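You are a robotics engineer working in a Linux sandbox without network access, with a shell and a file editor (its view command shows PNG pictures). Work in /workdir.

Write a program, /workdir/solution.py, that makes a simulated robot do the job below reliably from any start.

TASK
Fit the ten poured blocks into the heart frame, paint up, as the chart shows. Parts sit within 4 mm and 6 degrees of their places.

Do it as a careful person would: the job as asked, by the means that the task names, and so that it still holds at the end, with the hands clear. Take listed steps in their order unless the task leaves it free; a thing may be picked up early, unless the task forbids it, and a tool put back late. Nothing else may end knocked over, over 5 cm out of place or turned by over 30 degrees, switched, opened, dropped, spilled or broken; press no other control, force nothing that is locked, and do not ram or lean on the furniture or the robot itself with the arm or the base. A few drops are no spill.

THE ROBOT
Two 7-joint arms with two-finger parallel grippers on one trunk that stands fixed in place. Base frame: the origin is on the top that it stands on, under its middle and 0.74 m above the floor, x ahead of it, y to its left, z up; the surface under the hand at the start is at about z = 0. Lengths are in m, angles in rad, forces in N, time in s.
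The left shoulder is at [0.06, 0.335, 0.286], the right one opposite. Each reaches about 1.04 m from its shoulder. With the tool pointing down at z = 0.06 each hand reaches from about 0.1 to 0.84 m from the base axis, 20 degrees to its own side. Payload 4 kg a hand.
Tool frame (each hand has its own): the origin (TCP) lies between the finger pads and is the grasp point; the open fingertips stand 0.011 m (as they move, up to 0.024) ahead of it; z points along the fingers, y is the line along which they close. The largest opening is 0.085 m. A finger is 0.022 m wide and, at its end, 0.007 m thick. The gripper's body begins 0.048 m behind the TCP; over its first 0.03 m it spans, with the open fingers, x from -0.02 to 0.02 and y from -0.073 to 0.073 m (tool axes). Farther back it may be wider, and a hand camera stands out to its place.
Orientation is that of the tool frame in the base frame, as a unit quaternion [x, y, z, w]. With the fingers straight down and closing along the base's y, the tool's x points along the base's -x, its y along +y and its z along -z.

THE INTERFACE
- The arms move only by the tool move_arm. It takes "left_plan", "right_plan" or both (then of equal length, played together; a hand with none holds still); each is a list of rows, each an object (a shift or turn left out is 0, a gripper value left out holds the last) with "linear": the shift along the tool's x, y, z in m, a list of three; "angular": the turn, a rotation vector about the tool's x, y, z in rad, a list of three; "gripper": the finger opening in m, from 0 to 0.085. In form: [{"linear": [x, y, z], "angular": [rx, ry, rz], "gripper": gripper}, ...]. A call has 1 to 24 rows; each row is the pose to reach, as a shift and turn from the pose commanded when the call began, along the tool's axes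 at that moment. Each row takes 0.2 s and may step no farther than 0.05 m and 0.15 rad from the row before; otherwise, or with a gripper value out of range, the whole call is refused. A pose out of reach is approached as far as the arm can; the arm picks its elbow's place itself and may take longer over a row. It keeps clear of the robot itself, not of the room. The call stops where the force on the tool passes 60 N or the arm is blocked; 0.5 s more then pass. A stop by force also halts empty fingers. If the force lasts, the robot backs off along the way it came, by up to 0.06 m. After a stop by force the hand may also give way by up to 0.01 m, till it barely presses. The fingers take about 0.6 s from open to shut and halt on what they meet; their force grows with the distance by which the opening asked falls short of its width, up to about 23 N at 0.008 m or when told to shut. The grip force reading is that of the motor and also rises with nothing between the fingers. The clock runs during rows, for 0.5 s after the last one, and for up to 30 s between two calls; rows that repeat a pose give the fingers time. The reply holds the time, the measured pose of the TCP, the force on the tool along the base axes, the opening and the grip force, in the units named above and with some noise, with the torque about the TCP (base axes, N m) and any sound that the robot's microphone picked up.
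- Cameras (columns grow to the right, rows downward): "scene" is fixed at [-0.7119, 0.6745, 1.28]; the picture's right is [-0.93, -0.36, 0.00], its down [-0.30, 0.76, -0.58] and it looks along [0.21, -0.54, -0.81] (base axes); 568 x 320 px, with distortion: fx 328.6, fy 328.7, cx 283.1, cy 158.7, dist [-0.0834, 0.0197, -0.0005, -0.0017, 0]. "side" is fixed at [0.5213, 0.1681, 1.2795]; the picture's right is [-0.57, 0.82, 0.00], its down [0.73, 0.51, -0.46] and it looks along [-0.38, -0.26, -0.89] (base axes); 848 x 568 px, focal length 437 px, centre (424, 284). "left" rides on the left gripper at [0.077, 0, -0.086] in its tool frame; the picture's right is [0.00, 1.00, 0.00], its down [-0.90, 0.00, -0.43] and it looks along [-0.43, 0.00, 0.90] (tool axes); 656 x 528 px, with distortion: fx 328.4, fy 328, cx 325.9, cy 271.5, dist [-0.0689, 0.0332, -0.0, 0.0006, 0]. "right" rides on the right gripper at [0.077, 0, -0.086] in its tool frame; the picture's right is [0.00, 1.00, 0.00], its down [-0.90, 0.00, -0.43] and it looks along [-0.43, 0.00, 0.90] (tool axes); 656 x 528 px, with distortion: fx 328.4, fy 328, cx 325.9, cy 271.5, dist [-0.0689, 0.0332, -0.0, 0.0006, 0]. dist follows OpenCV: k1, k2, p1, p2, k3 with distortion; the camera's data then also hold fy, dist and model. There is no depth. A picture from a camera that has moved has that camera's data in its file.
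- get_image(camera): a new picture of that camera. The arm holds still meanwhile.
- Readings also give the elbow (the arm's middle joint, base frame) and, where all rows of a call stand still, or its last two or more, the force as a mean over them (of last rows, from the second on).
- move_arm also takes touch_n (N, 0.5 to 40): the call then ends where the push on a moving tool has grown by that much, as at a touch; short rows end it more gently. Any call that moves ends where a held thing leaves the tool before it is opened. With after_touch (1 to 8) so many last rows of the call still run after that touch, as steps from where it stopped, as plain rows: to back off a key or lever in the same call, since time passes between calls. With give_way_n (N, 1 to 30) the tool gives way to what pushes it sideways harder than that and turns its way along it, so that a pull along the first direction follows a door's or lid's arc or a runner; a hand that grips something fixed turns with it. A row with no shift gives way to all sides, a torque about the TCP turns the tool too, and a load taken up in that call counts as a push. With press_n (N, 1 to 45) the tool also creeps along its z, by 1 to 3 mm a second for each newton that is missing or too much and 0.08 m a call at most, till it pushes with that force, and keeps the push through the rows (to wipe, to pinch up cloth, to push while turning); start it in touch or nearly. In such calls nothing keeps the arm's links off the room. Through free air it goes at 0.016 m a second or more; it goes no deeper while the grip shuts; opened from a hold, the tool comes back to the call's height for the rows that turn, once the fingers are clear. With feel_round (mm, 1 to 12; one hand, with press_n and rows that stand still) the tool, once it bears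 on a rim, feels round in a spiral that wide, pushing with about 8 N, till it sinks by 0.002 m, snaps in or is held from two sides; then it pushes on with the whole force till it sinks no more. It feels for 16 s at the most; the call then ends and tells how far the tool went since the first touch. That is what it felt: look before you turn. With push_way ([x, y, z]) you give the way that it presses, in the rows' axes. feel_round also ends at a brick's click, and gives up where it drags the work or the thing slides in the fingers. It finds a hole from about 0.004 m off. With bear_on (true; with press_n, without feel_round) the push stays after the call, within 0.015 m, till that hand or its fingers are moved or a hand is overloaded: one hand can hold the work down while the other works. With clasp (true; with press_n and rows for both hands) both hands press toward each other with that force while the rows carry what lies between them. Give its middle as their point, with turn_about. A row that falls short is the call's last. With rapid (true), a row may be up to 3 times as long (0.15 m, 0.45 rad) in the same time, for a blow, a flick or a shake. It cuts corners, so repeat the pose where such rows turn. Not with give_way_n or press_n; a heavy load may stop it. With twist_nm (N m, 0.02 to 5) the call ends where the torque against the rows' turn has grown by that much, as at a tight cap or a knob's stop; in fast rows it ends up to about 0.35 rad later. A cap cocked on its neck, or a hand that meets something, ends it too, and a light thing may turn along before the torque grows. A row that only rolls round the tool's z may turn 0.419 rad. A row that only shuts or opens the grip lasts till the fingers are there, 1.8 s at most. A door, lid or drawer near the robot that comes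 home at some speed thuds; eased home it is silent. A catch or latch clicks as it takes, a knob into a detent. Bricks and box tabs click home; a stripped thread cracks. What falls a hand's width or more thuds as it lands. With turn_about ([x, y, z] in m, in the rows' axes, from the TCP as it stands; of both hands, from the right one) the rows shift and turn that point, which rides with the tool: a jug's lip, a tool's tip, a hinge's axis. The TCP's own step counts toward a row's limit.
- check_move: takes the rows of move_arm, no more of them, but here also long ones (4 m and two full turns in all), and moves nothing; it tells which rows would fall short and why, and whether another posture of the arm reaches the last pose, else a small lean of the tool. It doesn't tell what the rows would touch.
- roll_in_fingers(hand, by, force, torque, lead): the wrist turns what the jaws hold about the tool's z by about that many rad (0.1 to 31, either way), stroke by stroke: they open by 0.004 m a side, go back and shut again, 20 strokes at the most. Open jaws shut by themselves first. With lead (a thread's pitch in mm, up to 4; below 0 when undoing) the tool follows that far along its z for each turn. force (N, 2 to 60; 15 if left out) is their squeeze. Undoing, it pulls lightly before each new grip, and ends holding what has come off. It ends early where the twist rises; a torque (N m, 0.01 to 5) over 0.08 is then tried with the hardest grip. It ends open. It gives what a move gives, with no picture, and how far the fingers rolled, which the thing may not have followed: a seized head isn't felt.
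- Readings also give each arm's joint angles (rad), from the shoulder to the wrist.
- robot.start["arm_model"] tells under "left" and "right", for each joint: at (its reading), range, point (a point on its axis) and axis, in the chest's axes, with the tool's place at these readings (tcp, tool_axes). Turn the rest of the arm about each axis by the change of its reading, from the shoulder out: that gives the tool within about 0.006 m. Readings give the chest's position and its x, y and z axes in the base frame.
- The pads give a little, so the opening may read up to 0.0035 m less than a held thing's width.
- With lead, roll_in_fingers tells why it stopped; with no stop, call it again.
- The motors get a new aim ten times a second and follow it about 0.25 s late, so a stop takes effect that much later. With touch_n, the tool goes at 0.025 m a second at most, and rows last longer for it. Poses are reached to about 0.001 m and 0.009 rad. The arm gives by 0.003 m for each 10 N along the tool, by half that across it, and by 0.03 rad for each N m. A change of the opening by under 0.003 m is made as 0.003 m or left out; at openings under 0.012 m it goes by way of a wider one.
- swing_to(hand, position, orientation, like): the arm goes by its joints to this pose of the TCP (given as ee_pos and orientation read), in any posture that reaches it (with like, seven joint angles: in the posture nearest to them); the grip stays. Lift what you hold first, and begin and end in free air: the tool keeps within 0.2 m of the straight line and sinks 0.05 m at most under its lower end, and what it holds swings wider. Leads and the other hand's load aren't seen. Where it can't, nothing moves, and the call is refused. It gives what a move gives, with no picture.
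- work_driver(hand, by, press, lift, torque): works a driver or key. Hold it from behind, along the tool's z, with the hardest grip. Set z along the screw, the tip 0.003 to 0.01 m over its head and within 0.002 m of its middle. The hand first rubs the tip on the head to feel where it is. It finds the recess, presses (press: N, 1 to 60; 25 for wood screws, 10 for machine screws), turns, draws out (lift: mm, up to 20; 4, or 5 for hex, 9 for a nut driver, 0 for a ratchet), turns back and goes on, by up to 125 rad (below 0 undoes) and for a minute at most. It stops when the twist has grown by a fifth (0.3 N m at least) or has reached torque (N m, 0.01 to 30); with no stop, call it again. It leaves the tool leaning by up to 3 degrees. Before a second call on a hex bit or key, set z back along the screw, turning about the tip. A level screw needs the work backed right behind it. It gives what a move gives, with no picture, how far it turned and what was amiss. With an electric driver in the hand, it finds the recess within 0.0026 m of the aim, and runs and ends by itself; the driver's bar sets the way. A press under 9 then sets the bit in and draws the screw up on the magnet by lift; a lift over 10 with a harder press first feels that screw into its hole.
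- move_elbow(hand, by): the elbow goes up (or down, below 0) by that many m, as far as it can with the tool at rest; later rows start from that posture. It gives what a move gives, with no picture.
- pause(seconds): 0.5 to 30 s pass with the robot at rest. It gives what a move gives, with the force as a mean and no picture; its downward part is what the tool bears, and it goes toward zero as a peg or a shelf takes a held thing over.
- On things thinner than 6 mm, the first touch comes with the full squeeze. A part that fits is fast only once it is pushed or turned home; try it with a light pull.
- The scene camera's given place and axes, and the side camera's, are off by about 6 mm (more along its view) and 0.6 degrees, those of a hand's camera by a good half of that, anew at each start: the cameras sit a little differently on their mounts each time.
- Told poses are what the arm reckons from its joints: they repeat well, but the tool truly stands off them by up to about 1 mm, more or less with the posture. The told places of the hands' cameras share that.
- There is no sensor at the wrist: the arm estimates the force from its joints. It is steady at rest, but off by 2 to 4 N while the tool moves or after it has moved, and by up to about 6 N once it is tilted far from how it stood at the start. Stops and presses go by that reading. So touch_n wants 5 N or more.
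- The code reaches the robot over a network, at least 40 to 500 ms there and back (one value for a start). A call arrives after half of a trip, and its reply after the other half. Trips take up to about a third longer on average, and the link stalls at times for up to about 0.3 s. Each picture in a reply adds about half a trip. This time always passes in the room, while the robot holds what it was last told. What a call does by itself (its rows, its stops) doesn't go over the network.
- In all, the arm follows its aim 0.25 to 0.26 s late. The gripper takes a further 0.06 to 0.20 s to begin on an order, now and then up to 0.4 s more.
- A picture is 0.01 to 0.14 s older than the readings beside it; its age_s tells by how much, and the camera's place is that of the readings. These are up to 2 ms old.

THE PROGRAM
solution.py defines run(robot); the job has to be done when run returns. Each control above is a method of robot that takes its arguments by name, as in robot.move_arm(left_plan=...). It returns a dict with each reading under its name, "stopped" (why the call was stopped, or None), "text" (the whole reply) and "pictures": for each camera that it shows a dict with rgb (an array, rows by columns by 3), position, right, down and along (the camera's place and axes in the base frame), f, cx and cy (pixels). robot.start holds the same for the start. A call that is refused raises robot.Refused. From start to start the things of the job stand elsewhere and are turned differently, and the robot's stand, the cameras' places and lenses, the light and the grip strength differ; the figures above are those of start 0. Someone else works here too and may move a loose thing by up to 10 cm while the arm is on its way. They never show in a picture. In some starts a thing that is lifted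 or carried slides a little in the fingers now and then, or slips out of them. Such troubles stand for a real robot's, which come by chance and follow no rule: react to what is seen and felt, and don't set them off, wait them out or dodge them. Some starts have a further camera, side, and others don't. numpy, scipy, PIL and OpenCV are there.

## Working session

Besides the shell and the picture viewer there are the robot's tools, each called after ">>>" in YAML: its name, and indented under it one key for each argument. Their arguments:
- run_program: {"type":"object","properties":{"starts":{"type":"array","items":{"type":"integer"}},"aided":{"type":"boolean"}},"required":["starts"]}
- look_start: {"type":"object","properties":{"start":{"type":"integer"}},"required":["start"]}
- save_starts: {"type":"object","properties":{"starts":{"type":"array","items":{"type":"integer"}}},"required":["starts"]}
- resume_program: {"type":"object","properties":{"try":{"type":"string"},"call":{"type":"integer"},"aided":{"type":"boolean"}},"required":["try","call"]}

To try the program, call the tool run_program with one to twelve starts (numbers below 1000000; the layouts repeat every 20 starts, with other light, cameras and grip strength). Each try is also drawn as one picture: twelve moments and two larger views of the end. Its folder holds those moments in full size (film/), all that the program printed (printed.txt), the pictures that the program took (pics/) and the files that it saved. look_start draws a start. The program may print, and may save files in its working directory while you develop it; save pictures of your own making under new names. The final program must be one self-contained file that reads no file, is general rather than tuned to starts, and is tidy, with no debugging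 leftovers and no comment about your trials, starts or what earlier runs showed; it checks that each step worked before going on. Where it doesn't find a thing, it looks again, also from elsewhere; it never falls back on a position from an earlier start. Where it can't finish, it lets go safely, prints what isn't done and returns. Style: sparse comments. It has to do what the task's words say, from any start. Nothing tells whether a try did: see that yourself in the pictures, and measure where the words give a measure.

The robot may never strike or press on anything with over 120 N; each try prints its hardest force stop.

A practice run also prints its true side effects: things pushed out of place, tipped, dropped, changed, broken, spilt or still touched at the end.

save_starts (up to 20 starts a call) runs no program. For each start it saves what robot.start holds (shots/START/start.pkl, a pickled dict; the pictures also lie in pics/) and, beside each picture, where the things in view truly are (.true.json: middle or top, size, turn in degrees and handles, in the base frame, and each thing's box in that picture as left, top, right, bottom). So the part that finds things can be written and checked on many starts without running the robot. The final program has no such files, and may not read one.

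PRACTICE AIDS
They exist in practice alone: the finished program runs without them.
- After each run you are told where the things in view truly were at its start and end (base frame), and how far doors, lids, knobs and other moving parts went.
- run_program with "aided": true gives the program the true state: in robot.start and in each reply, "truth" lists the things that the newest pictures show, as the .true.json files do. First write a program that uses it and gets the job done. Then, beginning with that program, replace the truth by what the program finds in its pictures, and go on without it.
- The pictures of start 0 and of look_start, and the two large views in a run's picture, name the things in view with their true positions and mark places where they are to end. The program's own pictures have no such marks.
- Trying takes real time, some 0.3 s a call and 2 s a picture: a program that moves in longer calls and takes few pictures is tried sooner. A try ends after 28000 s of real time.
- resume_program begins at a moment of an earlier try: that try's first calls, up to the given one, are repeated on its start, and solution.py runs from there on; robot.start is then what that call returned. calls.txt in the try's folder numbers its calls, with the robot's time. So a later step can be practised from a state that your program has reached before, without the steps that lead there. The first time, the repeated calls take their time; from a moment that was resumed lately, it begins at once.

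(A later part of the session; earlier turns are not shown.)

```bash
cd /workdir && wc -l dev/p*.py && cat dev/p1_geometry.py dev/p2_vision.py
```

```text
  278 dev/p1_geometry.py
  279 dev/p2_vision.py
  143 dev/p2_x_solid.py
  210 dev/p3_arm.py
  246 dev/p4_scene.py
  635 dev/p5_job.py
 1791 total
"""Fits the ten poured blocks into the heart frame, paint up, in the chart's order.

The paint pattern is read from the chart, and each block is known and measured by it. A block is
lowered into the frame where it has most room, slid home, and checked after it is let go.
"""
import itertools
from collections import Counter, namedtuple
from contextlib import suppress
from functools import partial

import cv2
import numpy as np
from numpy.lib.stride_tricks import sliding_window_view
from numpy.linalg import inv, norm
from scipy.optimize import least_squares
from scipy.spatial import ConvexHull, cKDTree
from scipy.spatial.transform import Rotation

MM = 0.001

# The puzzle, in the frame's axes: origin in the middle of its top, y toward the lobes.
FRAME_HALF = np.array([108, 102]) * MM
FRAME_TOP, RECESS = 29 * MM, 9 * MM
LOBE, LOBE_RADIUS = np.array([37.1, 29.05]) * MM, 52.9 * MM
WIDTH, KERF, WALL_GAP = 35 * MM, 0.7 * MM, 1.1 * MM
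DRIP = 10 * MM  # how far the paint has run down the sides
LOW, MEDIUM, TALL = 20 * MM, 31 * MM, 42 * MM
# A cut is its y in the middle of the strip (mm) and its slope.
PIECES = (
    ("left low block", -2, None, None, LOW),
    ("right low block", 2, None, None, LOW),
    ("upper left medium block", -1, (43.0, 0.389), None, MEDIUM),
    ("middle left medium block", -1, (-1.2, -0.358), (43.0, 0.389), MEDIUM),
    ("lower left medium block", -1, None, (-1.2, -0.358), MEDIUM),
    ("upper right medium block", 1, (37.4, 0.418), None, MEDIUM),
    ("middle right medium block", 1, (-5.4, 0.475), (37.4, 0.418), MEDIUM),
    ("lower right medium block", 1, None, (-5.4, 0.475), MEDIUM),
    ("upper tall block", 0, (5.3, 0.504), None, TALL),
    ("lower tall block", 0, None, (5.3, 0.504), TALL),
)

# The chart, in its own axes: origin in the middle of the drawn heart, z out of the card.
CHART_SCALE, CHART_LINE = 1.374, 0.42 * MM
CHART_SLOPE, CHART_HEART_Z, CHART_DEPTH = np.radians(62), 0.127, 0.193
CHART_CARD = (-0.15, 0.27), (-0.144, 0.156)


def pose(xyz=(0, 0, 0), yaw=0.0, pitch=0.0, roll=0.0):
    T = np.eye(4)
    T[:3, :3] = Rotation.from_euler("ZYX", [yaw, pitch, roll]).as_matrix()
    T[:3, 3] = xyz
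    return T


def from_twist(v):
    T = np.eye(4)
    T[:3, :3] = Rotation.from_rotvec(v[3:]).as_matrix()
    T[:3, 3] = v[:3]
    return T


def to_twist(T):
    return np.r_[T[:3, 3], Rotation.from_matrix(T[:3, :3]).as_rotvec()]


def apply(T, points):
    """Carries points (3D, or 2D ones in the plane z = 0) by T."""
    points = np.asarray(points, float)
    return points @ T[:3, :points.shape[-1]].T + T[:3, 3]


def yaw_of(T):
    return np.arctan2(T[1, 0], T[0, 0])


def tilt_of(T):
    return np.arccos(np.clip(T[2, 2], -1, 1))


def wrap(angle):
    return (angle + np.pi) % (2 * np.pi) - np.pi


def levelled(T, z):
    return pose((T[0, 3], T[1, 3], z), yaw_of(T))


def lifted(T, dz):
    return pose((0, 0, dz)) @ T


def turned(vector, axis, angle):
    return Rotation.from_rotvec(axis * angle / (norm(axis) + 1e-12)).apply(vector)


def grid(xs, ys):
    return np.stack(np.meshgrid(xs, ys), -1)


def at_z(points, z):
    return np.c_[points, np.full(len(points), z)]


def heart_outline(inset):
    r = LOBE_RADIUS - inset
    angles = np.linspace(-np.pi / 4, np.arccos(-LOBE[0] / r), 36)
    lobe = LOBE + r * np.c_[np.cos(angles), np.sin(angles)]
    return np.vstack([[0, LOBE[1] - LOBE[0] - r * np.sqrt(2)], lobe, lobe[-2::-1] * [-1, 1]])


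def clip(polygon, normal, limit):
    """The part of a polygon where normal . p <= limit."""
    over = polygon @ normal - limit
    kept = []
    for a, b, da, db in zip(polygon, np.roll(polygon, -1, 0), over, np.roll(over, -1)):
        if da <= 0:
            kept.append(a)
        if da * db < 0:
            kept.append(a + (b - a) * da / (da - db))
    return np.array(kept)


def outside(polygon, points):
    """Signed distance of 2D points from a polygon, positive outside it."""
    edge = np.roll(polygon, -1, 0) - polygon
    dx, dy = points[..., None, 0] - polygon[:, 0], points[..., None, 1] - polygon[:, 1]
    t = np.clip((dx * edge[:, 0] + dy * edge[:, 1]) / (edge ** 2).sum(1), 0, 1)
    distance = np.sqrt(((dx - t * edge[:, 0]) ** 2 + (dy - t * edge[:, 1]) ** 2).min(-1))
    crossed = ((dy >= 0) != (dy >= edge[:, 1])) & ((dy * edge[:, 0] - dx * edge[:, 1]) * edge[:, 1] > 0)
    return np.where(crossed.sum(-1) % 2, -distance, distance)


def along(polygon, step, corner=0.0):
    """Points and outward normals round an anticlockwise polygon, kept that far from its corners."""
    edge = np.roll(polygon, -1, 0) - polygon
    length = norm(edge, axis=1)
    way = edge / length[:, None]
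    ends = np.r_[0, np.cumsum(length)]
    s = np.arange(step / 2, ends[-1], step)
    corners = ends[:-1][(way * np.roll(way, 1, 0)).sum(1) < 0.95]
    s = s[np.abs(wrap((s[:, None] - corners) * 2 * np.pi / ends[-1])).min(1) * ends[-1] / (2 * np.pi) >= corner]
    k = np.searchsorted(ends, s) - 1
    return polygon[k] + way[k] * (s - ends[k])[:, None], way[k][:, ::-1] * [1, -1]


def within(polygon, step):
    points = grid(*[np.arange(a + step / 2, b, step) for a, b in zip(polygon.min(0), polygon.max(0))]).reshape(-1, 2)
    return points[outside(polygon, points) < 0]


def wall(polygon, height, step):
    """Points and outward normals on a wall that hangs down from a polygon."""
    rim, normals = along(polygon, step)
    count = round(height / step)
    return (np.vstack([at_z(rim, -height * (k + 0.5) / count) for k in range(count)]),
            np.tile(at_z(normals, 0), (count, 1)))


OPENING = heart_outline(0)
FRAME_OUTLINE = FRAME_HALF * np.array([[-1, -1], [1, -1], [1, 1], [-1, 1]])


class Block:
    """A piece of the heart. Its origin is on its top, midway between its parallel sides."""
    CELLS = (1.2 * MM, 0.5 * MM)

    def __init__(self, name, strip, lower, upper, height):
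        self.name, self.strip, self.height = name, strip, height
        x = strip * (WIDTH + KERF)
        outline = heart_outline(WALL_GAP)
        for side in (1, -1):
            if strip != 2 * side:
                outline = clip(outline, np.array([side, 0]), side * x + WIDTH / 2)
        for side, cut in ((-1, lower), (1, upper)):
            if cut:
                normal = side * np.array([-cut[1], 1]) / np.hypot(1, cut[1])
                outline = clip(outline, normal, normal @ [x, cut[0] * MM] - KERF / 2)
        ends = LOBE[1] - 11 * MM, LOBE[1] + 11 * MM
        if abs(strip) < 2:
            sides = [outline[np.abs(outline[:, 0] - x - s * WIDTH / 2) < 1e-6, 1] for s in (1, -1)]
            ends = max(s.min() for s in sides), min(s.max() for s in sides)
        self.home = pose((x, np.mean(ends), height - RECESS))
        self.outline = outline - self.home[:2, 3]
        self.rim = np.vstack([self.outline, along(self.outline, 3 * MM)[0]])
        low, high = self.outline.min(0), self.outline.max(0)
        self.grids = [grid(np.arange(low[0], high[0], c), np.arange(low[1], high[1], c)) for c in self.CELLS]
        self.depths = [-outside(self.outline, g) for g in self.grids]
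        cap = within(self.outline, 6 * MM)
        self.shell = np.vstack([at_z(cap, 0), at_z(cap, -height)] + [at_z(self.rim, -height * k / 5) for k in range(6)])

        # It can be pinched along its x and along its z: the width, and the area for the pads.
        flank = within(np.array([[-1, -1], [1, -1], [1, 0], [-1, 0]]) * [(ends[1] - ends[0]) / 2, height], self.CELLS[1])
        self.pinches = {0: (WIDTH, np.c_[np.zeros(len(flank)), flank]),
                        2: (height, at_z(self.grids[1][self.depths[1] > 0], -height / 2))}
        self.centre = self.pinches[2][1].mean(0)
        hull = ConvexHull(self.outline)
        self.normals = np.vstack([[0, 0, -1], [0, 0, 1], at_z(hull.equations[:, :2], 0)])
        self.radii = ((self.corners(np.eye(4)) - self.centre) @ self.normals.T).max(0)
        lengths = norm(np.diff(self.outline[hull.simplices], axis=1)[:, 0], axis=1)
        self.sides = [k for k in 2 + np.flatnonzero(lengths > 20 * MM) if self.face_toward(self.normals[k]) == k]
        self.paint = self.pose = self.last_seen = None
        self.awkward_spots = []

    def corners(self, T, depth=None):
        return apply(T, np.vstack([at_z(self.outline, 0), at_z(self.outline, -(depth or self.height))]))

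    def gap(self, T, points):
        """The least signed distance between the block at T and these points."""
        local = apply(inv(T), points)
        local = local[norm(local, axis=1) < 0.1]
        over = np.c_[outside(self.outline, local[:, :2]), np.abs(local[:, 2] + self.height / 2) - self.height / 2]
        return (norm(np.maximum(over, 0), axis=1) + np.minimum(over.max(1), 0)).min(initial=np.inf)

    def face_toward(self, way):
        """The face that lies this way from the centre: the one it settles on, if that way is down."""
        return np.argmax(self.normals @ way / self.radii)

    def set_on(self, down):
        """Its pose on the table, over the origin, with this direction of its own pointing down."""
        T = np.eye(4)
        T[:3, :3] = Rotation.align_vectors([[0, 0, -1]], [down])[0].as_matrix()
        T[:3, 3] = -np.r_[apply(T, self.centre)[:2], self.corners(T)[:, 2].min()]
        return T

    def pinch_poses(self, up, axis, lean, shift, depth):
        """The tool's poses, in the block's axes, for a pinch from above that overlaps by about that depth."""
        width, area = self.pinches[axis]
        across = np.eye(3)[axis]
        down = across * up[axis] - up
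        down = turned(down / norm(down), across, lean)
        sideways = np.cross(across, down)
        middle = area.mean(0) + shift * sideways
        covered = (area - middle)[np.abs((area - middle) @ sideways) < 11 * MM]
        breadth = np.ptp(covered @ sideways) + self.CELLS[1]
        for tip in np.sort(covered @ down)[int(depth * breadth / self.CELLS[1] ** 2):][:1]:
            for flip in (1, -1):
                T = pose(middle + down * (tip - finger_reach(width)))
                T[:3, :3] = np.c_[flip * sideways, flip * across, down]
                yield T


def finger_reach(opening):
    """How far the fingertips stand ahead of the TCP."""
    return 11 * MM + np.sqrt((57.15 * MM) ** 2 - (opening / 2 - 5.6 * MM) ** 2) - 43.64 * MM


def finger_boxes(opening):
    """Boxes (low corner, high corner) round the two fingers, in the tool's axes."""
    y, z = opening / 2 / MM, finger_reach(opening) / MM
    right = np.array([[[-11, y, z - 7], [11, y + 7.5, z]],
                      [[-11, y, z - 36], [11, y + 14, z - 7]],
                      [[-18, y - 4, z - 68], [18, y + 33, z - 36]]]) * MM
    return np.vstack([right, np.sort(right * [1, -1, 1], axis=1)])


def finger_parts(opening):
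    """Convex sets of points that cover what the hand's camera sees of the fingers."""
    y, z = opening / 2 / MM, finger_reach(opening) / MM
    pad = [(y + 1, z - 1), (y + 7, z - 1), (y + 12, z - 11), (y + 12, z - 40), (y + 1, z - 40)]
    links = [(y + 1, z - 38), (y + 13, z - 38), (y + 33, z - 43), (y + 48, z - 80), (8, z - 80)]
    return [np.array([(x, side * b, c) for x in (-11, 11) for b, c in part]) * MM
            for side in (1, -1) for part in (pad, links)]


BODY_BOXES = np.array([[[-20, -70, -95], [20, 70, -48]],
                       [[-56, -18, -120], [-28, 18, -79]],
                       [[-39, -25, -150], [39, 25, -94]], [[-25, -39, -150], [25, 39, -94]],
                       [[-46, -30, -340], [46, 30, -150]], [[-30, -46, -340], [30, 46, -150]],
                       [[30, -8, -124], [70, 8, -100]], [[63, -22, -114], [100, 22, -79]],
                       [[30, -46, -205], [82, 46, -126]]]) * MM


def box_gap(boxes, points):
    """Least signed distance between points and boxes."""
    if not len(points):
        return np.inf
    over = np.maximum(boxes[:, None, 0] - points, points - boxes[:, None, 1])
    return (norm(np.maximum(over, 0), axis=2) + np.minimum(over.max(2), 0)).min()


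Fit = namedtuple("Fit", "pose score seen spread")


def warm_share(rgb):
    return (rgb[..., 0] - rgb[..., 1]) / (rgb.sum(-1) + 30)


class View:
    """A hand camera's picture, with the camera's pose and the place of the fingers in it."""

    def __init__(self, picture, mount, tool, opening):
        self.rgb = np.asarray(picture["rgb"], np.float32)[..., :3]
        self.pose = tool @ mount
        self.f = np.array([picture["f"], picture.get("fy", picture["f"])])
        self.middle = np.array([picture["cx"], picture["cy"]])
        self.dist = np.array(picture.get("dist", np.zeros(5)), float)
        self.tool = tool
        inside = np.pad(np.ones(np.subtract(self.rgb.shape[:2], 4), np.uint8), 2)
        self.free = self.hide(inside, [apply(tool, part) for part in finger_parts(opening)], 5)

    def rays(self, pixels):
        K = np.array([[self.f[0], 0, self.middle[0]], [0, self.f[1], self.middle[1]], [0, 0, 1]])
        flat = cv2.undistortPoints(np.asarray(pixels, float).reshape(-1, 1, 2), K, self.dist)[:, 0]
        return (at_z(flat, 1) @ self.pose[:3, :3].T).reshape(np.shape(pixels)[:-1] + (3,))

    def on_level(self, pixels, z):
        rays = self.rays(pixels)
        return self.pose[:3, 3] + rays * (z - self.pose[2, 3]) / np.minimum(rays[..., 2:], -1e-3)

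    def project(self, points):
        q = apply(inv(self.pose), points)
        x, y = np.clip(np.moveaxis(q[..., :2] / np.maximum(q[..., 2:], 1e-4), -1, 0), -2, 2)
        k1, k2, p1, p2, k3 = self.dist
        r2 = x * x + y * y
        rim = np.minimum(r2, 2.2)
        gain = 1 + rim * (k1 + rim * (k2 + rim * k3))
        bent = np.stack([x * gain + 2 * p1 * x * y + p2 * (r2 + 2 * x * x),
                         y * gain + 2 * p2 * x * y + p1 * (r2 + 2 * y * y)], -1)
        return (bent * self.f + self.middle).astype(np.float32)

    def sample(self, pixels, image=None):
        image = self.rgb if image is None else image
        return cv2.remap(image, pixels[..., 0], pixels[..., 1], cv2.INTER_LINEAR)

    def pixel_size(self, T):
        return max(apply(inv(self.pose), T[:3, 3])[2], 0.05) / self.f[0]

    def hide(self, mask, solids, margin=2):
        """The mask without the silhouettes of these sets of points."""
        mask = mask.copy()
        for points in solids:
            if apply(inv(self.pose), points)[:, 2].max() > 0.02:
                hull = cv2.convexHull(np.round(self.project(points)).astype(np.int32))
                cv2.fillConvexPoly(mask, hull, 0)
                cv2.polylines(mask, [hull], True, 0, margin)
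        return mask

    def cast(self):
        return np.percentile(warm_share(self.rgb)[self.free > 0], 35)

    def redness(self):
        r, g, b = np.moveaxis(cv2.GaussianBlur(self.rgb, (0, 0), 0.8), -1, 0)
        return np.clip(((r - g) - 1.5 * np.maximum(g - b, 0)) / (r + 15) * 4 - 0.8, 0, 1)


def plane_motion(view, T, points):
    """How points of the plane T seem to move in it (n x 2 x 6) when T moves by a small twist."""
    x, y = points.T
    eye = apply(inv(T), view.pose[:3, 3])
    o, i = np.zeros(len(x)), np.ones(len(x))
    motion = np.stack([np.c_[i, o, o, o, o, -y], np.c_[o, i, o, o, o, x]], 1)
    return motion + ((points - eye[:2]) / eye[2])[:, :, None] * np.c_[o, o, i, y, -x, o][:, None]


def step_toward(T, prior, sigma, J, misfit, weight):
    """One Gauss-Newton step; gives the new pose and its standard deviations."""
    H = (J.T * weight) @ J + np.diag(1 / sigma ** 2)
    step = np.linalg.solve(H, (J.T * weight) @ misfit - to_twist(inv(prior) @ T) / sigma ** 2)
    return T @ from_twist(step), step, np.sqrt(np.diag(inv(H)))


def fit_edges(view, prior, sigma, points, normals, mask, reaches, contrast):
    """Fits a flat outline to the first edges met from its pale side, to which the normals point."""
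    T, spread = prior, sigma
    pixel = view.pixel_size(T)
    ahead = normals[:, ::-1] * [1, -1]
    for reach in reaches:
        reach = max(reach, 2 * pixel)
        s = np.arange(reach + 2 * pixel, -reach - 2 * pixel, -pixel / 2)
        lines = points[:, None] + normals[:, None] * s[:, None]
        profile = sum(view.sample(view.project(apply(T, lines + ahead[:, None] * k * pixel))) for k in (-1.5, 0, 1.5))
        profile = cv2.GaussianBlur(profile, (7, 1), 1.0)
        rate = norm(np.gradient(profile, axis=1), axis=2) * 2 / (norm(profile[:, :3].mean(1), axis=1)[:, None] + 30)
        peaks = (rate[:, 3:-3] > contrast) & (rate[:, 3:-3] >= rate[:, 2:-4]) & (rate[:, 3:-3] > rate[:, 4:-2])
        k, n = peaks.argmax(1) + 3, np.arange(len(points))
        before, top, after = rate[n, k - 1], rate[n, k], rate[n, k + 1]
        offset = s[k] - pixel / 4 * (before - after) / np.minimum(before - 2 * top + after, -1e-9)
        seen = view.sample(view.project(apply(T, lines[:, [0, len(s) // 2 - 2]])), mask).min(1) > 0
        found = seen & peaks.any(1)
        if found.sum() < 20:
            return Fit(prior, 0.0, seen.mean(), sigma)
        J = np.einsum("ni,nij->nj", normals[found], plane_motion(view, T, points[found]))
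        misfit = offset[found]
        for scale in (reach / 2, reach / 4, reach / 6):
            weight = 1 / (1 + (misfit / max(scale, pixel / 3)) ** 2) ** 2 / pixel ** 2
            T, step, spread = step_toward(T, prior, sigma, J, misfit, weight)
            misfit = misfit - J @ step
    return Fit(T, (np.abs(misfit) < 0.8 * pixel).sum() / seen.sum(), seen.mean(), spread)


def soften(image, mask, sigma):
    """Gaussian blur within a mask."""
    blurred = cv2.GaussianBlur(np.dstack([image * mask[..., None], mask]), (0, 0), sigma, borderType=cv2.BORDER_CONSTANT)
    return blurred[..., :-1] / (blurred[..., -1:] + 1e-6)


def fit_paint(view, block, prior, sigma, mask, start=None):
    """Fits a block's top to the picture by its paint; the score is their band-passed correlation."""
    T, score, seen, spread = prior if start is None else start, 0.0, 0.0, sigma
    pixel = view.pixel_size(T)
    stages = [(0, 2.0, 6), (0, 1.0, 4)] + [(1, 1.2, 5)] * int(pixel < 0.8 * MM)
    for level, smooth, rounds in stages:
        cell, points = Block.CELLS[level], block.grids[level]
        inner = block.depths[level] > 1.2 * MM + pixel
        for _ in range(rounds):
            pixels = view.project(apply(T, points))
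            rgb = view.sample(pixels)
            used = inner & (view.sample(pixels, mask) > 0) & (rgb.min(2) < 245)
            seen = used.sum() / inner.sum()
            if seen < 0.25 or apply(inv(T), view.pose[:3, 3])[2] < 0.02:
                return Fit(prior, 0.0, seen, sigma)
            m = used.astype(np.float32)
            wanted = soften(block.paint[level], m, np.hypot(smooth, pixel / cell))
            got = soften(rgb, m, np.hypot(smooth, 0.5 * MM / cell))
            both = np.dstack([wanted, got])
            wanted, got = np.split(both - soften(both, m, 4 * smooth), 2, 2)
            sums = soften(np.dstack([(wanted * wanted).sum(2), (got * got).sum(2)]), m, 5 * MM / cell)
            mean = sums[used].mean(0) + 1e-3
            gain = np.sqrt((sums[..., 1] + 0.2 * mean[1]) / (sums[..., 0] + 0.2 * mean[0]))
            got = got / gain[..., None]
            score = (wanted * got)[used].sum() / (norm(wanted[used]) * norm(got[used]) + 1e-6)
            slope = np.stack(np.gradient(wanted, cell, axis=(1, 0)), -1)[used]
            misfit = (wanted - got)[used]
            energy = soften(((wanted - got) ** 2).sum(2, keepdims=True), m, 2 * smooth)[used][:, 0]
            noise = np.sqrt(energy.mean()) + 0.5
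            weight = np.repeat(1 / (1 + energy / (2 * noise) ** 2), 3) / (noise * 6 * smooth) ** 2
            J = (slope @ plane_motion(view, T, points[used])).reshape(-1, 6)
            T, step, spread = step_toward(T, prior, sigma, J, misfit.ravel(), weight)
            if np.abs(step * [1, 1, 1, 0.04, 0.04, 0.04]).max() < 0.06 * cell * smooth:
                break
        if score < 0.4:
            break
    return Fit(T, float(score), seen, spread)


class PaintSearch:
    """Finds blocks round a spot by trying each one's paint at all turns and shifts."""
    CELL, HALF, SHIFT, TURNS = 2 * MM, 29, 12, 48

    def __init__(self, blocks):
        span = np.arange(-self.HALF, self.HALF + 1) * self.CELL
        self.yaws = np.arange(self.TURNS) * 2 * np.pi / self.TURNS
        self.masks, self.paints = {}, {}
        for block in blocks:
            cells = np.array([apply(pose(yaw=-yaw), grid(span, span))[..., :2] for yaw in self.yaws])
            cells = ((cells - block.grids[0][0, 0]) / Block.CELLS[0]).astype(np.float32).reshape(self.TURNS, -1, 2)
            inner = (block.depths[0] > 1.5 * MM).astype(np.float32)
            mask = (cv2.remap(inner, cells, None, cv2.INTER_LINEAR) > 0.9).astype(np.float32)
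            paint = cv2.remap(soften(block.paint[0], inner, 2.0), cells, None, cv2.INTER_LINEAR) * mask[..., None]
            paint -= mask[..., None] * paint.sum(1, keepdims=True) / mask.sum(1)[:, None, None]
            paint = np.moveaxis(paint, 2, 1).reshape(self.TURNS, -1)
            self.masks[block], self.paints[block] = mask, paint / norm(paint, axis=1, keepdims=True)

    def guesses(self, view, spot, blocks, count=2):
        """The best (score, block, pose) of each block whose top is level with the spot."""
        span = np.arange(-2 * (self.HALF + self.SHIFT), 2 * (self.HALF + self.SHIFT) + 2) * self.CELL / 2
        patch = view.sample(view.project(apply(pose(spot), grid(span, span))))
        patch = cv2.GaussianBlur(patch, (0, 0), 1.6)[::2, ::2]
        side, shifts = 2 * self.HALF + 1, 2 * self.SHIFT + 1
        windows = sliding_window_view(patch, (side, side), (0, 1)).reshape(shifts ** 2, 3, -1)
        squares = (windows ** 2).sum(1)
        found = []
        for block in blocks:
            mask = self.masks[block]
            sums = (windows.reshape(-1, side ** 2) @ mask.T).reshape(shifts ** 2, 3, -1)
            energy = squares @ mask.T - (sums ** 2).sum(1) / mask.sum(1) + 100 * mask.sum(1)
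            match = windows.reshape(shifts ** 2, -1) @ self.paints[block].T / np.sqrt(energy)
            for _ in range(count):
                at, turn = np.unravel_index(match.argmax(), match.shape)
                shift = (np.array([at % shifts, at // shifts]) - self.SHIFT) * self.CELL
                found.append((match[at, turn], block, pose(spot + np.r_[shift, 0], self.yaws[turn])))
                match[:, np.abs(wrap(self.yaws - self.yaws[turn])) < 0.5] = -1
        return found


def frame_edges():
    heart, outward = along(OPENING, 4 * MM, 4 * MM)
    border, inward = along(FRAME_OUTLINE, 4 * MM, 12 * MM)
    return np.vstack([heart, border]), np.vstack([outward, -inward])


def fit_frame(view, prior, mask, loose, rough=False):
    """Fits the frame's top; loose scales the leeway in height and tilt, rough searches farther."""
    sigma = np.array([0.01, 0.01, 0.7 * MM * loose, 0.003 * loose, 0.003 * loose, 0.1])
    reaches = np.array([12, 9, 6, 3, 1.5, 1] if rough else [5, 2.5, 1, 0.8]) * MM
    return fit_edges(view, levelled(prior, FRAME_TOP), sigma, *frame_edges(), mask, reaches, 0.03)


def search_frame(view, free, solids, loose):
    """Looks for a pale, colourless plate with a coloured heart in it, and with these solids on it."""
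    cell = 4 * MM
    xs, ys = np.arange(-0.05, 0.75, cell), np.arange(-0.7, 0.7, cell)
    pixels = view.project(apply(pose((0, 0, FRAME_TOP)), grid(xs, ys)))
    rgb = view.sample(pixels, cv2.GaussianBlur(view.rgb, (0, 0), 1.0))
    seen = view.sample(pixels, free) > 0
    if seen.sum() < 2000:
        return None
    warmth = (rgb[..., 0] - rgb[..., 2]) / (rgb.sum(2) + 20)
    table = np.median(warmth[seen])
    pale = (np.clip((table - warmth) / 0.04, -1, 1) * seen * (rgb.sum(2) > 120)).astype(np.float32)
    span = np.arange(-38, 39) * cell
    heart, plate = outside(OPENING, grid(span, span)) < 0, outside(FRAME_OUTLINE, grid(span, span))
    shape = np.where(heart, -1.0, np.where(plate < 0, 1.0, -0.7 * (plate < 0.02))).astype(np.float32)
    guesses = []
    for degrees in range(0, 360, 4):
        turned = cv2.warpAffine(shape, cv2.getRotationMatrix2D((38, 38), -degrees, 1), shape.shape)
        _, best, _, (i, j) = cv2.minMaxLoc(cv2.matchTemplate(pale, turned, cv2.TM_CCORR))
        guesses.append((best, pose((xs[i + 38], ys[j + 38], FRAME_TOP), np.radians(degrees))))
    guesses.sort(key=lambda guess: -guess[0])
    fits = [fit_frame(view, T, view.hide(free, [apply(T, solid) for solid in solids]), loose, True)
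            for _, T in guesses[:6]]
    best = max(fits, key=lambda fit: fit.score)
    return best if best.score > 0.7 and best.seen > 0.35 else None


def chart_pose(x, y, yaw):
    return pose((x, y, CHART_HEART_Z), yaw - np.pi / 2, 0, CHART_SLOPE)


def search_chart(view):
    """Looks for a large red heart on a leaning card that faces the robot."""
    red = cv2.GaussianBlur(view.redness(), (0, 0), 2) - 0.3
    red[view.free == 0] = 0
    cells = grid(*[np.arange(-0.12, 0.121, 0.012)] * 2).reshape(-1, 2)
    distance = outside(heart_outline(WALL_GAP), cells)
    near = (distance > -0.03) & (distance < 0.02)
    cells, sign = cells[near] * CHART_SCALE, np.where(distance[near] < 0, 1.0, -1.5)

    def best_of(xs, ys, yaws):
        places = at_z(grid(xs, ys).reshape(-1, 2), 0)
        scores = np.array([view.sample(view.project(places[:, None] + apply(chart_pose(0, 0, yaw), cells)), red) @ sign
                           for yaw in yaws])
        turn, at = np.unravel_index(scores.argmax(), scores.shape)
        return places[at, 0], places[at, 1], yaws[turn], scores.max()

    x, y, yaw, _ = best_of(np.arange(0.3, 0.9, 0.012), np.arange(-0.55, 0.55, 0.012), np.linspace(-0.2, 0.2, 3))
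    fine = np.linspace(-1, 1, 21)
    x, y, yaw, score = best_of(x + 0.02 * fine, y + 0.02 * fine, yaw + 0.15 * fine)
    return score / np.abs(sign).sum(), chart_pose(x, y, yaw)


def fit_chart(view, prior, blocks):
    """Fits first the drawn heart's outline, then all its cuts."""
    sigma = np.array([0.02, 0.02, 0.02, 0.1, 0.1, 0.1])
    points, normals = along(heart_outline(WALL_GAP + CHART_LINE), 2 * MM, 3 * MM)
    rough = fit_edges(view, prior, sigma, points * CHART_SCALE, normals, view.free,
                      np.array([12, 9, 6, 3, 1.5]) * MM, 0.08)
    drawn = [(b.home[:2, 3], *along(b.outline, 2 * MM, 3 * MM)) for b in blocks]
    points = np.vstack([(home + p - n * CHART_LINE) * CHART_SCALE for home, p, n in drawn])
    normals = np.vstack([n for _, _, n in drawn])
    return rough._replace(pose=fit_edges(view, rough.pose, sigma, points, normals, view.free, [0.8 * MM] * 2, 0.08).pose)


def read_paint(view, chart, blocks):
    for block in blocks:
        block.paint = [view.sample(view.project(apply(chart, (points + block.home[:2, 3]) * CHART_SCALE)))
                       for points in block.grids]
```

```bash
cd /workdir && cat dev/p2_x_solid.py dev/p3_arm.py
```

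```text
WOOD = 0.9
TONES = np.array([0, WOOD, 1.7, 2.5])


def tone(rgb, cast=0.0):
    """About 0 for grey things and the table, 1 for bare wood and 2.5 for red paint."""
    return np.log1p(np.maximum(warm_share(rgb) - cast, 0) / 0.04)


def alike(a, b):
    return np.exp(-((a - b) / (0.45 + 0.15 * b)) ** 2)


def skin(block, step):
    """Points all over a block, with their normals and tones."""
    cap = within(block.outline, step)
    sides, outward = wall(block.outline, block.height, step)
    points = np.vstack([at_z(cap, 0), at_z(cap, -block.height), sides])
    normals = np.vstack([np.repeat([[0, 0, 1], [0, 0, -1]], len(cap), 0), outward])
    inner = (block.depths[0] > 1.2 * MM).astype(np.float32)
    paint = tone(soften(block.paint[0], inner, 1.0))
    i, j = np.round((points[:, :2] - 1.5 * MM * normals[:, :2] - block.grids[0][0, 0]) / Block.CELLS[0]).astype(int).T
    painted = paint[np.clip(j, 0, len(paint) - 1), np.clip(i, 0, paint.shape[1] - 1)]
    return points, normals, np.where(points[:, 2] > -DRIP, painted, WOOD)


def creases(block, step):
    """Points on a block's edges, with the normals of the two faces that meet there and the edges' directions."""
    rim, outward = (at_z(part, 0) for part in along(block.outline, step))
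    up = np.tile([0, 0, 1.0], (len(rim), 1))
    ahead = np.cross(up, outward)
    parts = [(rim, outward, up, ahead), (rim - up * DRIP, outward, outward, ahead), (rim - up * block.height, outward, -up, ahead)]
    ways = np.roll(block.outline, -1, 0) - block.outline
    normals = at_z(ways[:, ::-1] * [1, -1] / norm(ways, axis=1)[:, None], 0)
    sharp = (normals * np.roll(normals, 1, 0)).sum(1) < 0.95
    parts += [(at_z(block.outline[sharp], -z), normals[sharp], np.roll(normals, 1, 0)[sharp], up[:sharp.sum()])
              for z in np.arange(step / 2, block.height, step)]
    return [np.vstack(column) for column in zip(*parts)]


class SolidSearch:
    """Finds how a block lies, whichever way up, by its tones and edges in pictures from all round.

    Each picture is laid flat on one level plane, and compared with the known things drawn on it too.
    """
    CELL, SIZE, LEVEL, WAYS = 1 * MM, 300, 0.035, 6
    # Rounds of the search: poses kept, copies of each, blur in cells, spacing of points in mm, tries.
    ROUNDS = ((3000, 1, 5, 7, 7), (900, 1, 3.5, 5, 10), (250, 1, 2.2, 4, 16), (40, 2, 1.3, 3, 24),
              (6, 4, 0.9, 2, 30), (1, 24, 0.6, 2, 25))

    def __init__(self, views, spot, points, tones):
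        self.spot, self.corner = spot, spot[:2] - self.SIZE * self.CELL / 2
        self.eyes = [view.pose[:3, 3] for view in views]
        self.ground = self.draw(np.r_[spot[:2], 1e3], points, tones)[0]
        cells = self.corner + grid(*[np.arange(self.SIZE) * self.CELL] * 2)
        self.heights, self.gains, self.news = [], [], []
        for view, eye in zip(views, self.eyes):
            pixels = view.project(apply(pose((0, 0, self.LEVEL)), cells))
            rgb = view.sample(pixels, cv2.GaussianBlur(view.rgb, (0, 0), 0.7))
            free = view.sample(pixels, view.free) > 0
            seen = tone(rgb, view.cast())
            height, known = self.draw(eye, points, tones)
            explained = alike(seen, known)
            dy, dx = np.gradient(np.log(rgb + 25), axis=(0, 1))
            angles = (np.arange(self.WAYS) + 0.5) * np.pi / self.WAYS
            edges = [np.tanh(norm(dy * np.cos(a) - dx * np.sin(a), axis=2) / 0.12) for a in angles]
            edges = [e - cv2.GaussianBlur(e, (0, 0), 4) for e in edges]
            self.gains.append(np.float32([alike(seen, t) - explained for t in TONES] + edges) * free)
            self.heights.append(np.where(free, height, 1).ravel())
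            self.news.append(np.float32((1 - explained) * (seen > 0.4) * free))

    def index(self, eye, points):
        xy = eye[:2] + (points[..., :2] - eye[:2]) * ((eye[2] - self.LEVEL) / np.maximum(eye[2] - points[..., 2:], 0.01))
        cell = np.clip(((xy - self.corner) / self.CELL + 0.5).astype(np.int32), 0, self.SIZE - 1)
        return cell[..., 1] * self.SIZE + cell[..., 0]

    def draw(self, eye, points, tones):
        """The height and the tone of the known things, as seen from the eye."""
        order = np.argsort(points[:, 2])
        image = np.zeros((self.SIZE ** 2, 2), np.float32)
        image[self.index(eye, points[order])] = np.c_[points[:, 2], tones][order]
        return image.T.reshape(2, self.SIZE, self.SIZE)

    def starts(self, rng, count):
        """Places at which all the pictures show something unknown."""
        places = np.vstack([at_z(self.spot[:2] + grid(*[np.arange(-0.1, 0.101, 0.005)] * 2).reshape(-1, 2), z)
                            for z in np.arange(0.01, 0.09, 0.006)])
        news = [np.where(height[cells] < 1, cv2.GaussianBlur(new, (0, 0), 6).ravel()[cells], 0.2) + 0.02
                for eye, new, height in zip(self.eyes, self.news, self.heights) for cells in [self.index(eye, places)]]
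        odds = np.exp(5 * np.log(news).mean(0)) * (places[:, 2] > self.ground.ravel()[self.index(np.r_[self.spot[:2], 1e3], places)])
        return rng.choice(places, count, p=odds / odds.sum()) + rng.normal(0, 0.005, (count, 3))

    def merits(self, model, gains, turns, places):
        """For each pose: the area explained, the edge length met, the area sunk in things, the mean edge strength."""
        (points, normals, tones), (rims, lefts, rights, ways), step = model
        R = np.float32(turns.as_matrix().transpose(0, 2, 1))
        at, rim_at, ways = points @ R + np.float32(places[:, None]), rims @ R + np.float32(places[:, None]), ways @ R
        kinds = np.abs(tones[:, None] - TONES).argmin(1) * self.SIZE ** 2
        area = length = in_view = 0
        for eye, gain, height in zip(self.eyes, gains, self.heights):
            toward = np.einsum("nij,nj->ni", R, eye - places) / (eye[2] - places[:, 2:])
            cells = self.index(np.float32(eye), at)
            weight = np.maximum(toward @ normals.T, 0) * (at[..., 2] > height[cells] - 3 * MM)
            area += (weight * gain[kinds + cells]).sum(1)
            cells = self.index(np.float32(eye), rim_at)
            flat = ways[..., :2] + ways[..., 2:] * ((places[:, :2] - eye[:2]) / (eye[2] - places[:, 2:]))[:, None]
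            way = (np.arctan2(flat[..., 1], flat[..., 0]) * self.WAYS / np.pi + self.WAYS).astype(int) % self.WAYS
            weight = (np.maximum(toward @ lefts.T, toward @ rights.T) > 0.08) * (rim_at[..., 2] > height[cells] - 3 * MM)
            weight = weight * np.hypot(flat[..., 0], flat[..., 1])
            length += (weight * gain[(len(TONES) + way) * self.SIZE ** 2 + cells]).sum(1)
            in_view += weight.sum(1)
        ground = cv2.erode(self.ground, np.ones((4, 4))).ravel()[self.index(np.r_[self.spot[:2], 1e3], at)]
        sunk = np.clip((ground - at[..., 2]) / (4 * MM) - 0.25, 0, 1).sum(1)
        return np.array([area * step ** 2 / len(self.eyes), length * step / len(self.eyes), sunk * step ** 2, length / (in_view + 40)])

    def fit(self, block):
        """Climbs from many random poses; gives the best one's mean edge strength, and that pose."""
        rng = np.random.default_rng(0)
        count = self.ROUNDS[0][0]
        turns, places, score = Rotation.from_quat(rng.normal(size=(count, 4))), self.starts(rng, count), np.zeros(count)
        for count, copies, blur, step, tries in self.ROUNDS:
            kept = np.repeat(np.argsort(-score)[:count], copies)
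            turns, places = turns[kept], places[kept]
            surface, edges = ([np.float32(part) for part in parts(block, step * MM)] for parts in (skin, creases))
            surface[0] -= block.centre
            edges[0] -= block.centre
            model = surface, edges, step
            gains = [np.ravel([cv2.GaussianBlur(layer, (0, 0), blur) for layer in gain]) for gain in self.gains]
            weights = np.array([1, 12 * blur ** 0.6, -0.7, 0])
            score = weights @ self.merits(model, gains, turns, places)
            for _ in range(tries):
                size = blur * rng.uniform(0.2, 1.3, (len(kept), 1))
                new_turns = Rotation.from_rotvec(rng.normal(0, 0.045, places.shape) * size) * turns
                new_places = places + rng.normal(0, 0.9 * MM, places.shape) * size
                new = weights @ self.merits(model, gains, new_turns, new_places)
                better = (new > score)[:, None]
                turns = Rotation.from_quat(np.where(better, new_turns.as_quat(), turns.as_quat()))
                places, score = np.where(better, new_places, places), np.maximum(new, score)
        best = score.argmax()
        T = from_twist(np.r_[places[best], turns[best].as_rotvec()]) @ pose(-block.centre)
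        return self.merits(model, gains, turns, places)[3, best], T


# A stance is the tool's x, y, z, its yaw (unwound), its lean about the line of closing and its roll.
DOWN = np.diag([-1.0, 1.0, -1.0, 1.0])
UPPER_ARM, FOREARM, WRIST = 0.421, 0.314, 0.31
REACH = 0.25, 0.72


class Setback(Exception):
    """A step did not work; it may be tried again."""


def tool_at(stance):
    return pose(stance[:3], *stance[3:]) @ DOWN


def stance_of(tool):
    return np.r_[tool[:3, 3], Rotation.from_matrix((tool @ DOWN)[:3, :3]).as_euler("ZYX")]


def shifted(stance, shift):
    return stance + np.r_[shift, 0, 0, 0]


def raised(stance, dz):
    return shifted(stance, (0, 0, dz))


def backed(stance, distance):
    """The stance drawn upward along the faces of the pads."""
    across = tool_at(stance)[:3, 1]
    way = [0, 0, 1] - across * across[2]
    return shifted(stance, way * distance / norm(way))


def apart(a, b):
    return max(np.abs(a - b)[:3].max(), 0.1 * np.abs(a - b)[3:].max())


def stance_for(T, held):
    """The stance that brings a thing, held at that pose in the tool, to the pose T."""
    stance = stance_of(T @ inv(held))
    if abs(stance[5]) < 0.03:
        stance[5] = 0
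    return shifted(stance, T[:3, 3] - (tool_at(stance) @ held)[:3, 3])


def in_steps(stances, step, turn):
    steps = []
    for a, b in zip(stances, stances[1:]):
        count = int(max(norm((b - a)[:3]) / step, norm((b - a)[3:]) / turn) + 0.999)
        steps.extend(np.linspace(a, b, max(count, 1) + 1)[1:])
    return steps


class Arm:
    def __init__(self, robot, name):
        self.robot, self.name, self.side = robot, name, 1 if name == "left" else -1
        joints = np.array(robot.start["arm_model"][name]["point"]) + robot.start["chest position"]
        self.shoulder = np.r_[joints[0, :2], joints[1, 2]]
        self.read(robot.start)
        picture = robot.start["pictures"][name]
        camera = pose(picture["position"])
        camera[:3, :3] = Rotation.from_matrix(np.c_[picture["right"], picture["down"], picture["along"]]).as_matrix()
        self.mount = self.told_mount = inv(self.tool) @ camera
        self.calibrated = self.stuck = False

    def read(self, reply, near=None):
        """Takes in a reply; the yaw is unwound like that of a near stance, or else by the last joint."""
        self.tool = pose(reply[self.name + "_ee_pos"])
        self.tool[:3, :3] = Rotation.from_quat(reply[self.name + "_orientation"]).as_matrix()
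        self.opening = reply[self.name + "_grip_width"]
        self.joints = reply[self.name + "_joint angles"]
        self.stance = self.unwound(stance_of(self.tool), self.joints[6] if near is None else self.winding(near))

    def wrist(self, stance):
        return apply(tool_at(stance), [0, 0, -WRIST]) - self.shoulder

    def winding(self, stance):
        """The angle that the last joint takes, roughly."""
        x, y, _ = self.wrist(stance)
        return np.pi - self.side * (stance[3] - np.arctan2(y, x))

    def posture(self, stance):
        """The joint angles for a stance, with the elbow on top and the forearm rolled least."""
        x, y, z = wrist = self.wrist(stance)
        elbow = np.arccos(np.clip((wrist @ wrist - UPPER_ARM ** 2 - FOREARM ** 2) / (2 * UPPER_ARM * FOREARM), -1, 1))
        lift = np.arctan2(np.hypot(x, y), z) - np.arctan2(FOREARM * np.sin(elbow), UPPER_ARM + FOREARM * np.cos(elbow))
        hand = pose(yaw=np.arctan2(y, x), pitch=lift + elbow).T @ tool_at(stance)
        sign, rough = np.copysign(1, hand[0, 2]), self.winding(stance)
        roll = np.arctan2(sign * hand[1, 2], sign * hand[0, 2])
        twist = np.pi + self.side * np.arctan2(sign * hand[2, 1], -sign * hand[2, 0])
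        bend = sign * np.arccos(np.clip(hand[2, 2], -1, 1))
        return np.array([-self.side * np.arctan2(y, x), lift, 0, elbow, self.side * roll, bend, rough + wrap(twist - rough)])

    def unwound(self, stance, winding=0.0):
        turns = np.round((self.winding(stance) - winding) / (2 * np.pi))
        return stance + [0, 0, 0, self.side * 2 * np.pi * turns, 0, 0]

    def onward(self, stance):
        """The stance, wound as the arm now is."""
        return self.unwound(stance, self.winding(self.stance))

    def upright(self, point, winding):
        """A stance with the fingers straight down, as near to the point as the arm reaches."""
        way = point[:2] - self.shoulder[:2]
        rise = point[2] + WRIST - self.shoulder[2]
        radius = np.clip(norm(way), REACH[0] + 0.02, np.sqrt((REACH[1] - 0.03) ** 2 - rise ** 2))
        yaw = np.arctan2(way[1], way[0]) + self.side * (np.pi - winding)
        return np.r_[self.shoulder[:2] + way * radius / norm(way), point[2], yaw, 0, 0]

    def spare_reach(self, stance):
        return min(norm(self.wrist(stance)) - REACH[0], REACH[1] - norm(self.wrist(stance)))

    def strain(self, stance):
        """How awkward a stance is; infinite where it is out of reach."""
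        spare = self.spare_reach(stance)
        if spare < 0:
            return np.inf
        way, (*_, roll, bend, twist) = self.wrist(stance)[:2], self.posture(stance)
        past_mast = norm(self.shoulder[:2] + way * np.clip(-self.shoulder[:2] @ way / (way @ way), 0, 1))
        past_other_arm = norm(self.shoulder[:2] * [0, 2] + way)
        excess = [0.05 - spare, 0.14 - past_mast, 0.2 - past_other_arm,
                  0.2 - np.sin(bend) * np.cos(roll), abs(bend) - 1.85, abs(twist) - 2.6]
        return np.maximum(excess, 0) @ [20, 60, 30, 4, 5, 5]

    def arc(self, start, goal, bulge):
        """Stances round the shoulder from one stance to another."""
        ends = [stance[:2] - self.shoulder[:2] for stance in (start, goal)]
        t = np.linspace(0, 1, 7)
        radius = np.interp(t, [0, 1], [norm(end) for end in ends]) + bulge * np.sin(np.pi * t)
        angle = np.interp(t, [0, 1], [np.arctan2(end[1], end[0]) for end in ends])
        stances = np.linspace(start, goal, len(t))
        stances[:, :2] = self.shoulder[:2] + radius[:, None] * np.c_[np.cos(angle), np.sin(angle)]
        return stances

    def rows(self, stances, **extra):
        rows, last = [], np.zeros(3)
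        for stance in stances:
            twist = to_twist(inv(self.tool) @ tool_at(stance))
            axis = twist[3:] / (norm(twist[3:]) + 1e-12)
            last = twist[3:] + axis * 2 * np.pi * np.round((last - twist[3:]) @ axis / (2 * np.pi))
            rows.append(dict(linear=twist[:3].tolist(), angular=last.tolist(), **extra))
        return {self.name + "_plan": rows}

    def reaches(self, stances):
        picked = [stances[int(k)] for k in np.linspace(0, len(stances) - 1, min(len(stances), 24)).round()]
        try:
            return "fall short" not in self.robot.check_move(**self.rows(picked))["text"]
        except self.robot.Refused:
            return False

    def follow(self, stances, step=0.04, opening=None, **guards):
        """Moves through the stances; tells whether the arm got there without being stopped."""
        extra = {} if opening is None else {"gripper": float(opening)}
        lags = 0
        while len(stances):
            steps = in_steps([self.stance, *stances], step, min(0.125, 8 * step))
            now, stances = steps[:23], steps[23:]
            reply = self.robot.move_arm(**self.rows(now, **extra), **guards)
            self.read(reply, now[len(now) // 2])
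            if reply["stopped"]:
                return False
            if apart(self.stance, now[-1]) > 0.008:
                lags += 1
                reached = np.argmin([apart(self.stance, stance) for stance in now])
                if lags > 2 or apart(self.stance, now[reached]) > 0.02:
                    self.stuck = True
                    return False
                stances = now[reached:] + stances
        return True

    def straighten(self):
        """Brings the arm back to its usual posture, if its elbow has sunk or its wrist has turned over."""
        if abs(self.joints[2]) > 0.9:
            with suppress(self.robot.Refused):
                self.read(self.robot.move_elbow(hand=self.name, by=0.3), self.stance)
        if not (self.stuck or abs(self.joints[2]) > 1.4 or np.sin(self.joints[5]) * np.cos(self.joints[4]) < -0.2
                or self.joints[5] < -0.3):
            return
        self.follow([raised(self.stance, max(0.33 - self.stance[2], 0))])
        for spot in (self.stance[:2], (0.3, 0.3 * self.side)):
            goal = self.upright(np.r_[spot, 0.36], 0)
            turn = Rotation.from_matrix(tool_at(goal)[:3, :3]).as_quat()
            with suppress(self.robot.Refused):
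                self.read(self.robot.swing_to(hand=self.name, position=goal[:3].tolist(), orientation=turn.tolist(),
                                              like=self.posture(goal).tolist()))
                self.stuck = False
                return

    def grip(self, opening):
        self.read(self.robot.move_arm(**{self.name + "_plan": [{"gripper": float(opening)}] * 2}), self.stance)

    def view(self):
        picture = self.robot.get_image(camera=self.name)["pictures"][self.name]
        return View(picture, self.mount, self.tool, self.opening)


def fit_mount(told, sightings):
    """The camera's pose on the tool, from pairs of the tool's pose and the frame's pose in the camera."""
    corners = FRAME_OUTLINE * 0.7
    first = sightings[0][0] @ told @ sightings[0][1]

    def misfit(v):
        frame = apply(pose((v[6], v[7], FRAME_TOP), v[8]), corners)
        errors = [(apply(tool @ told @ from_twist(v[:6]) @ seen, corners) - frame) / [1, 1, 2] for tool, seen in sightings]
        return np.r_[np.ravel(errors), v[:3] * 0.15, v[3:6] * 0.08] / MM

    best = least_squares(misfit, np.r_[np.zeros(6), first[:2, 3], yaw_of(first)], x_scale=0.01)
    return told @ from_twist(best.x[:6]), np.sqrt((best.fun[:-6] ** 2).mean()) * MM
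```

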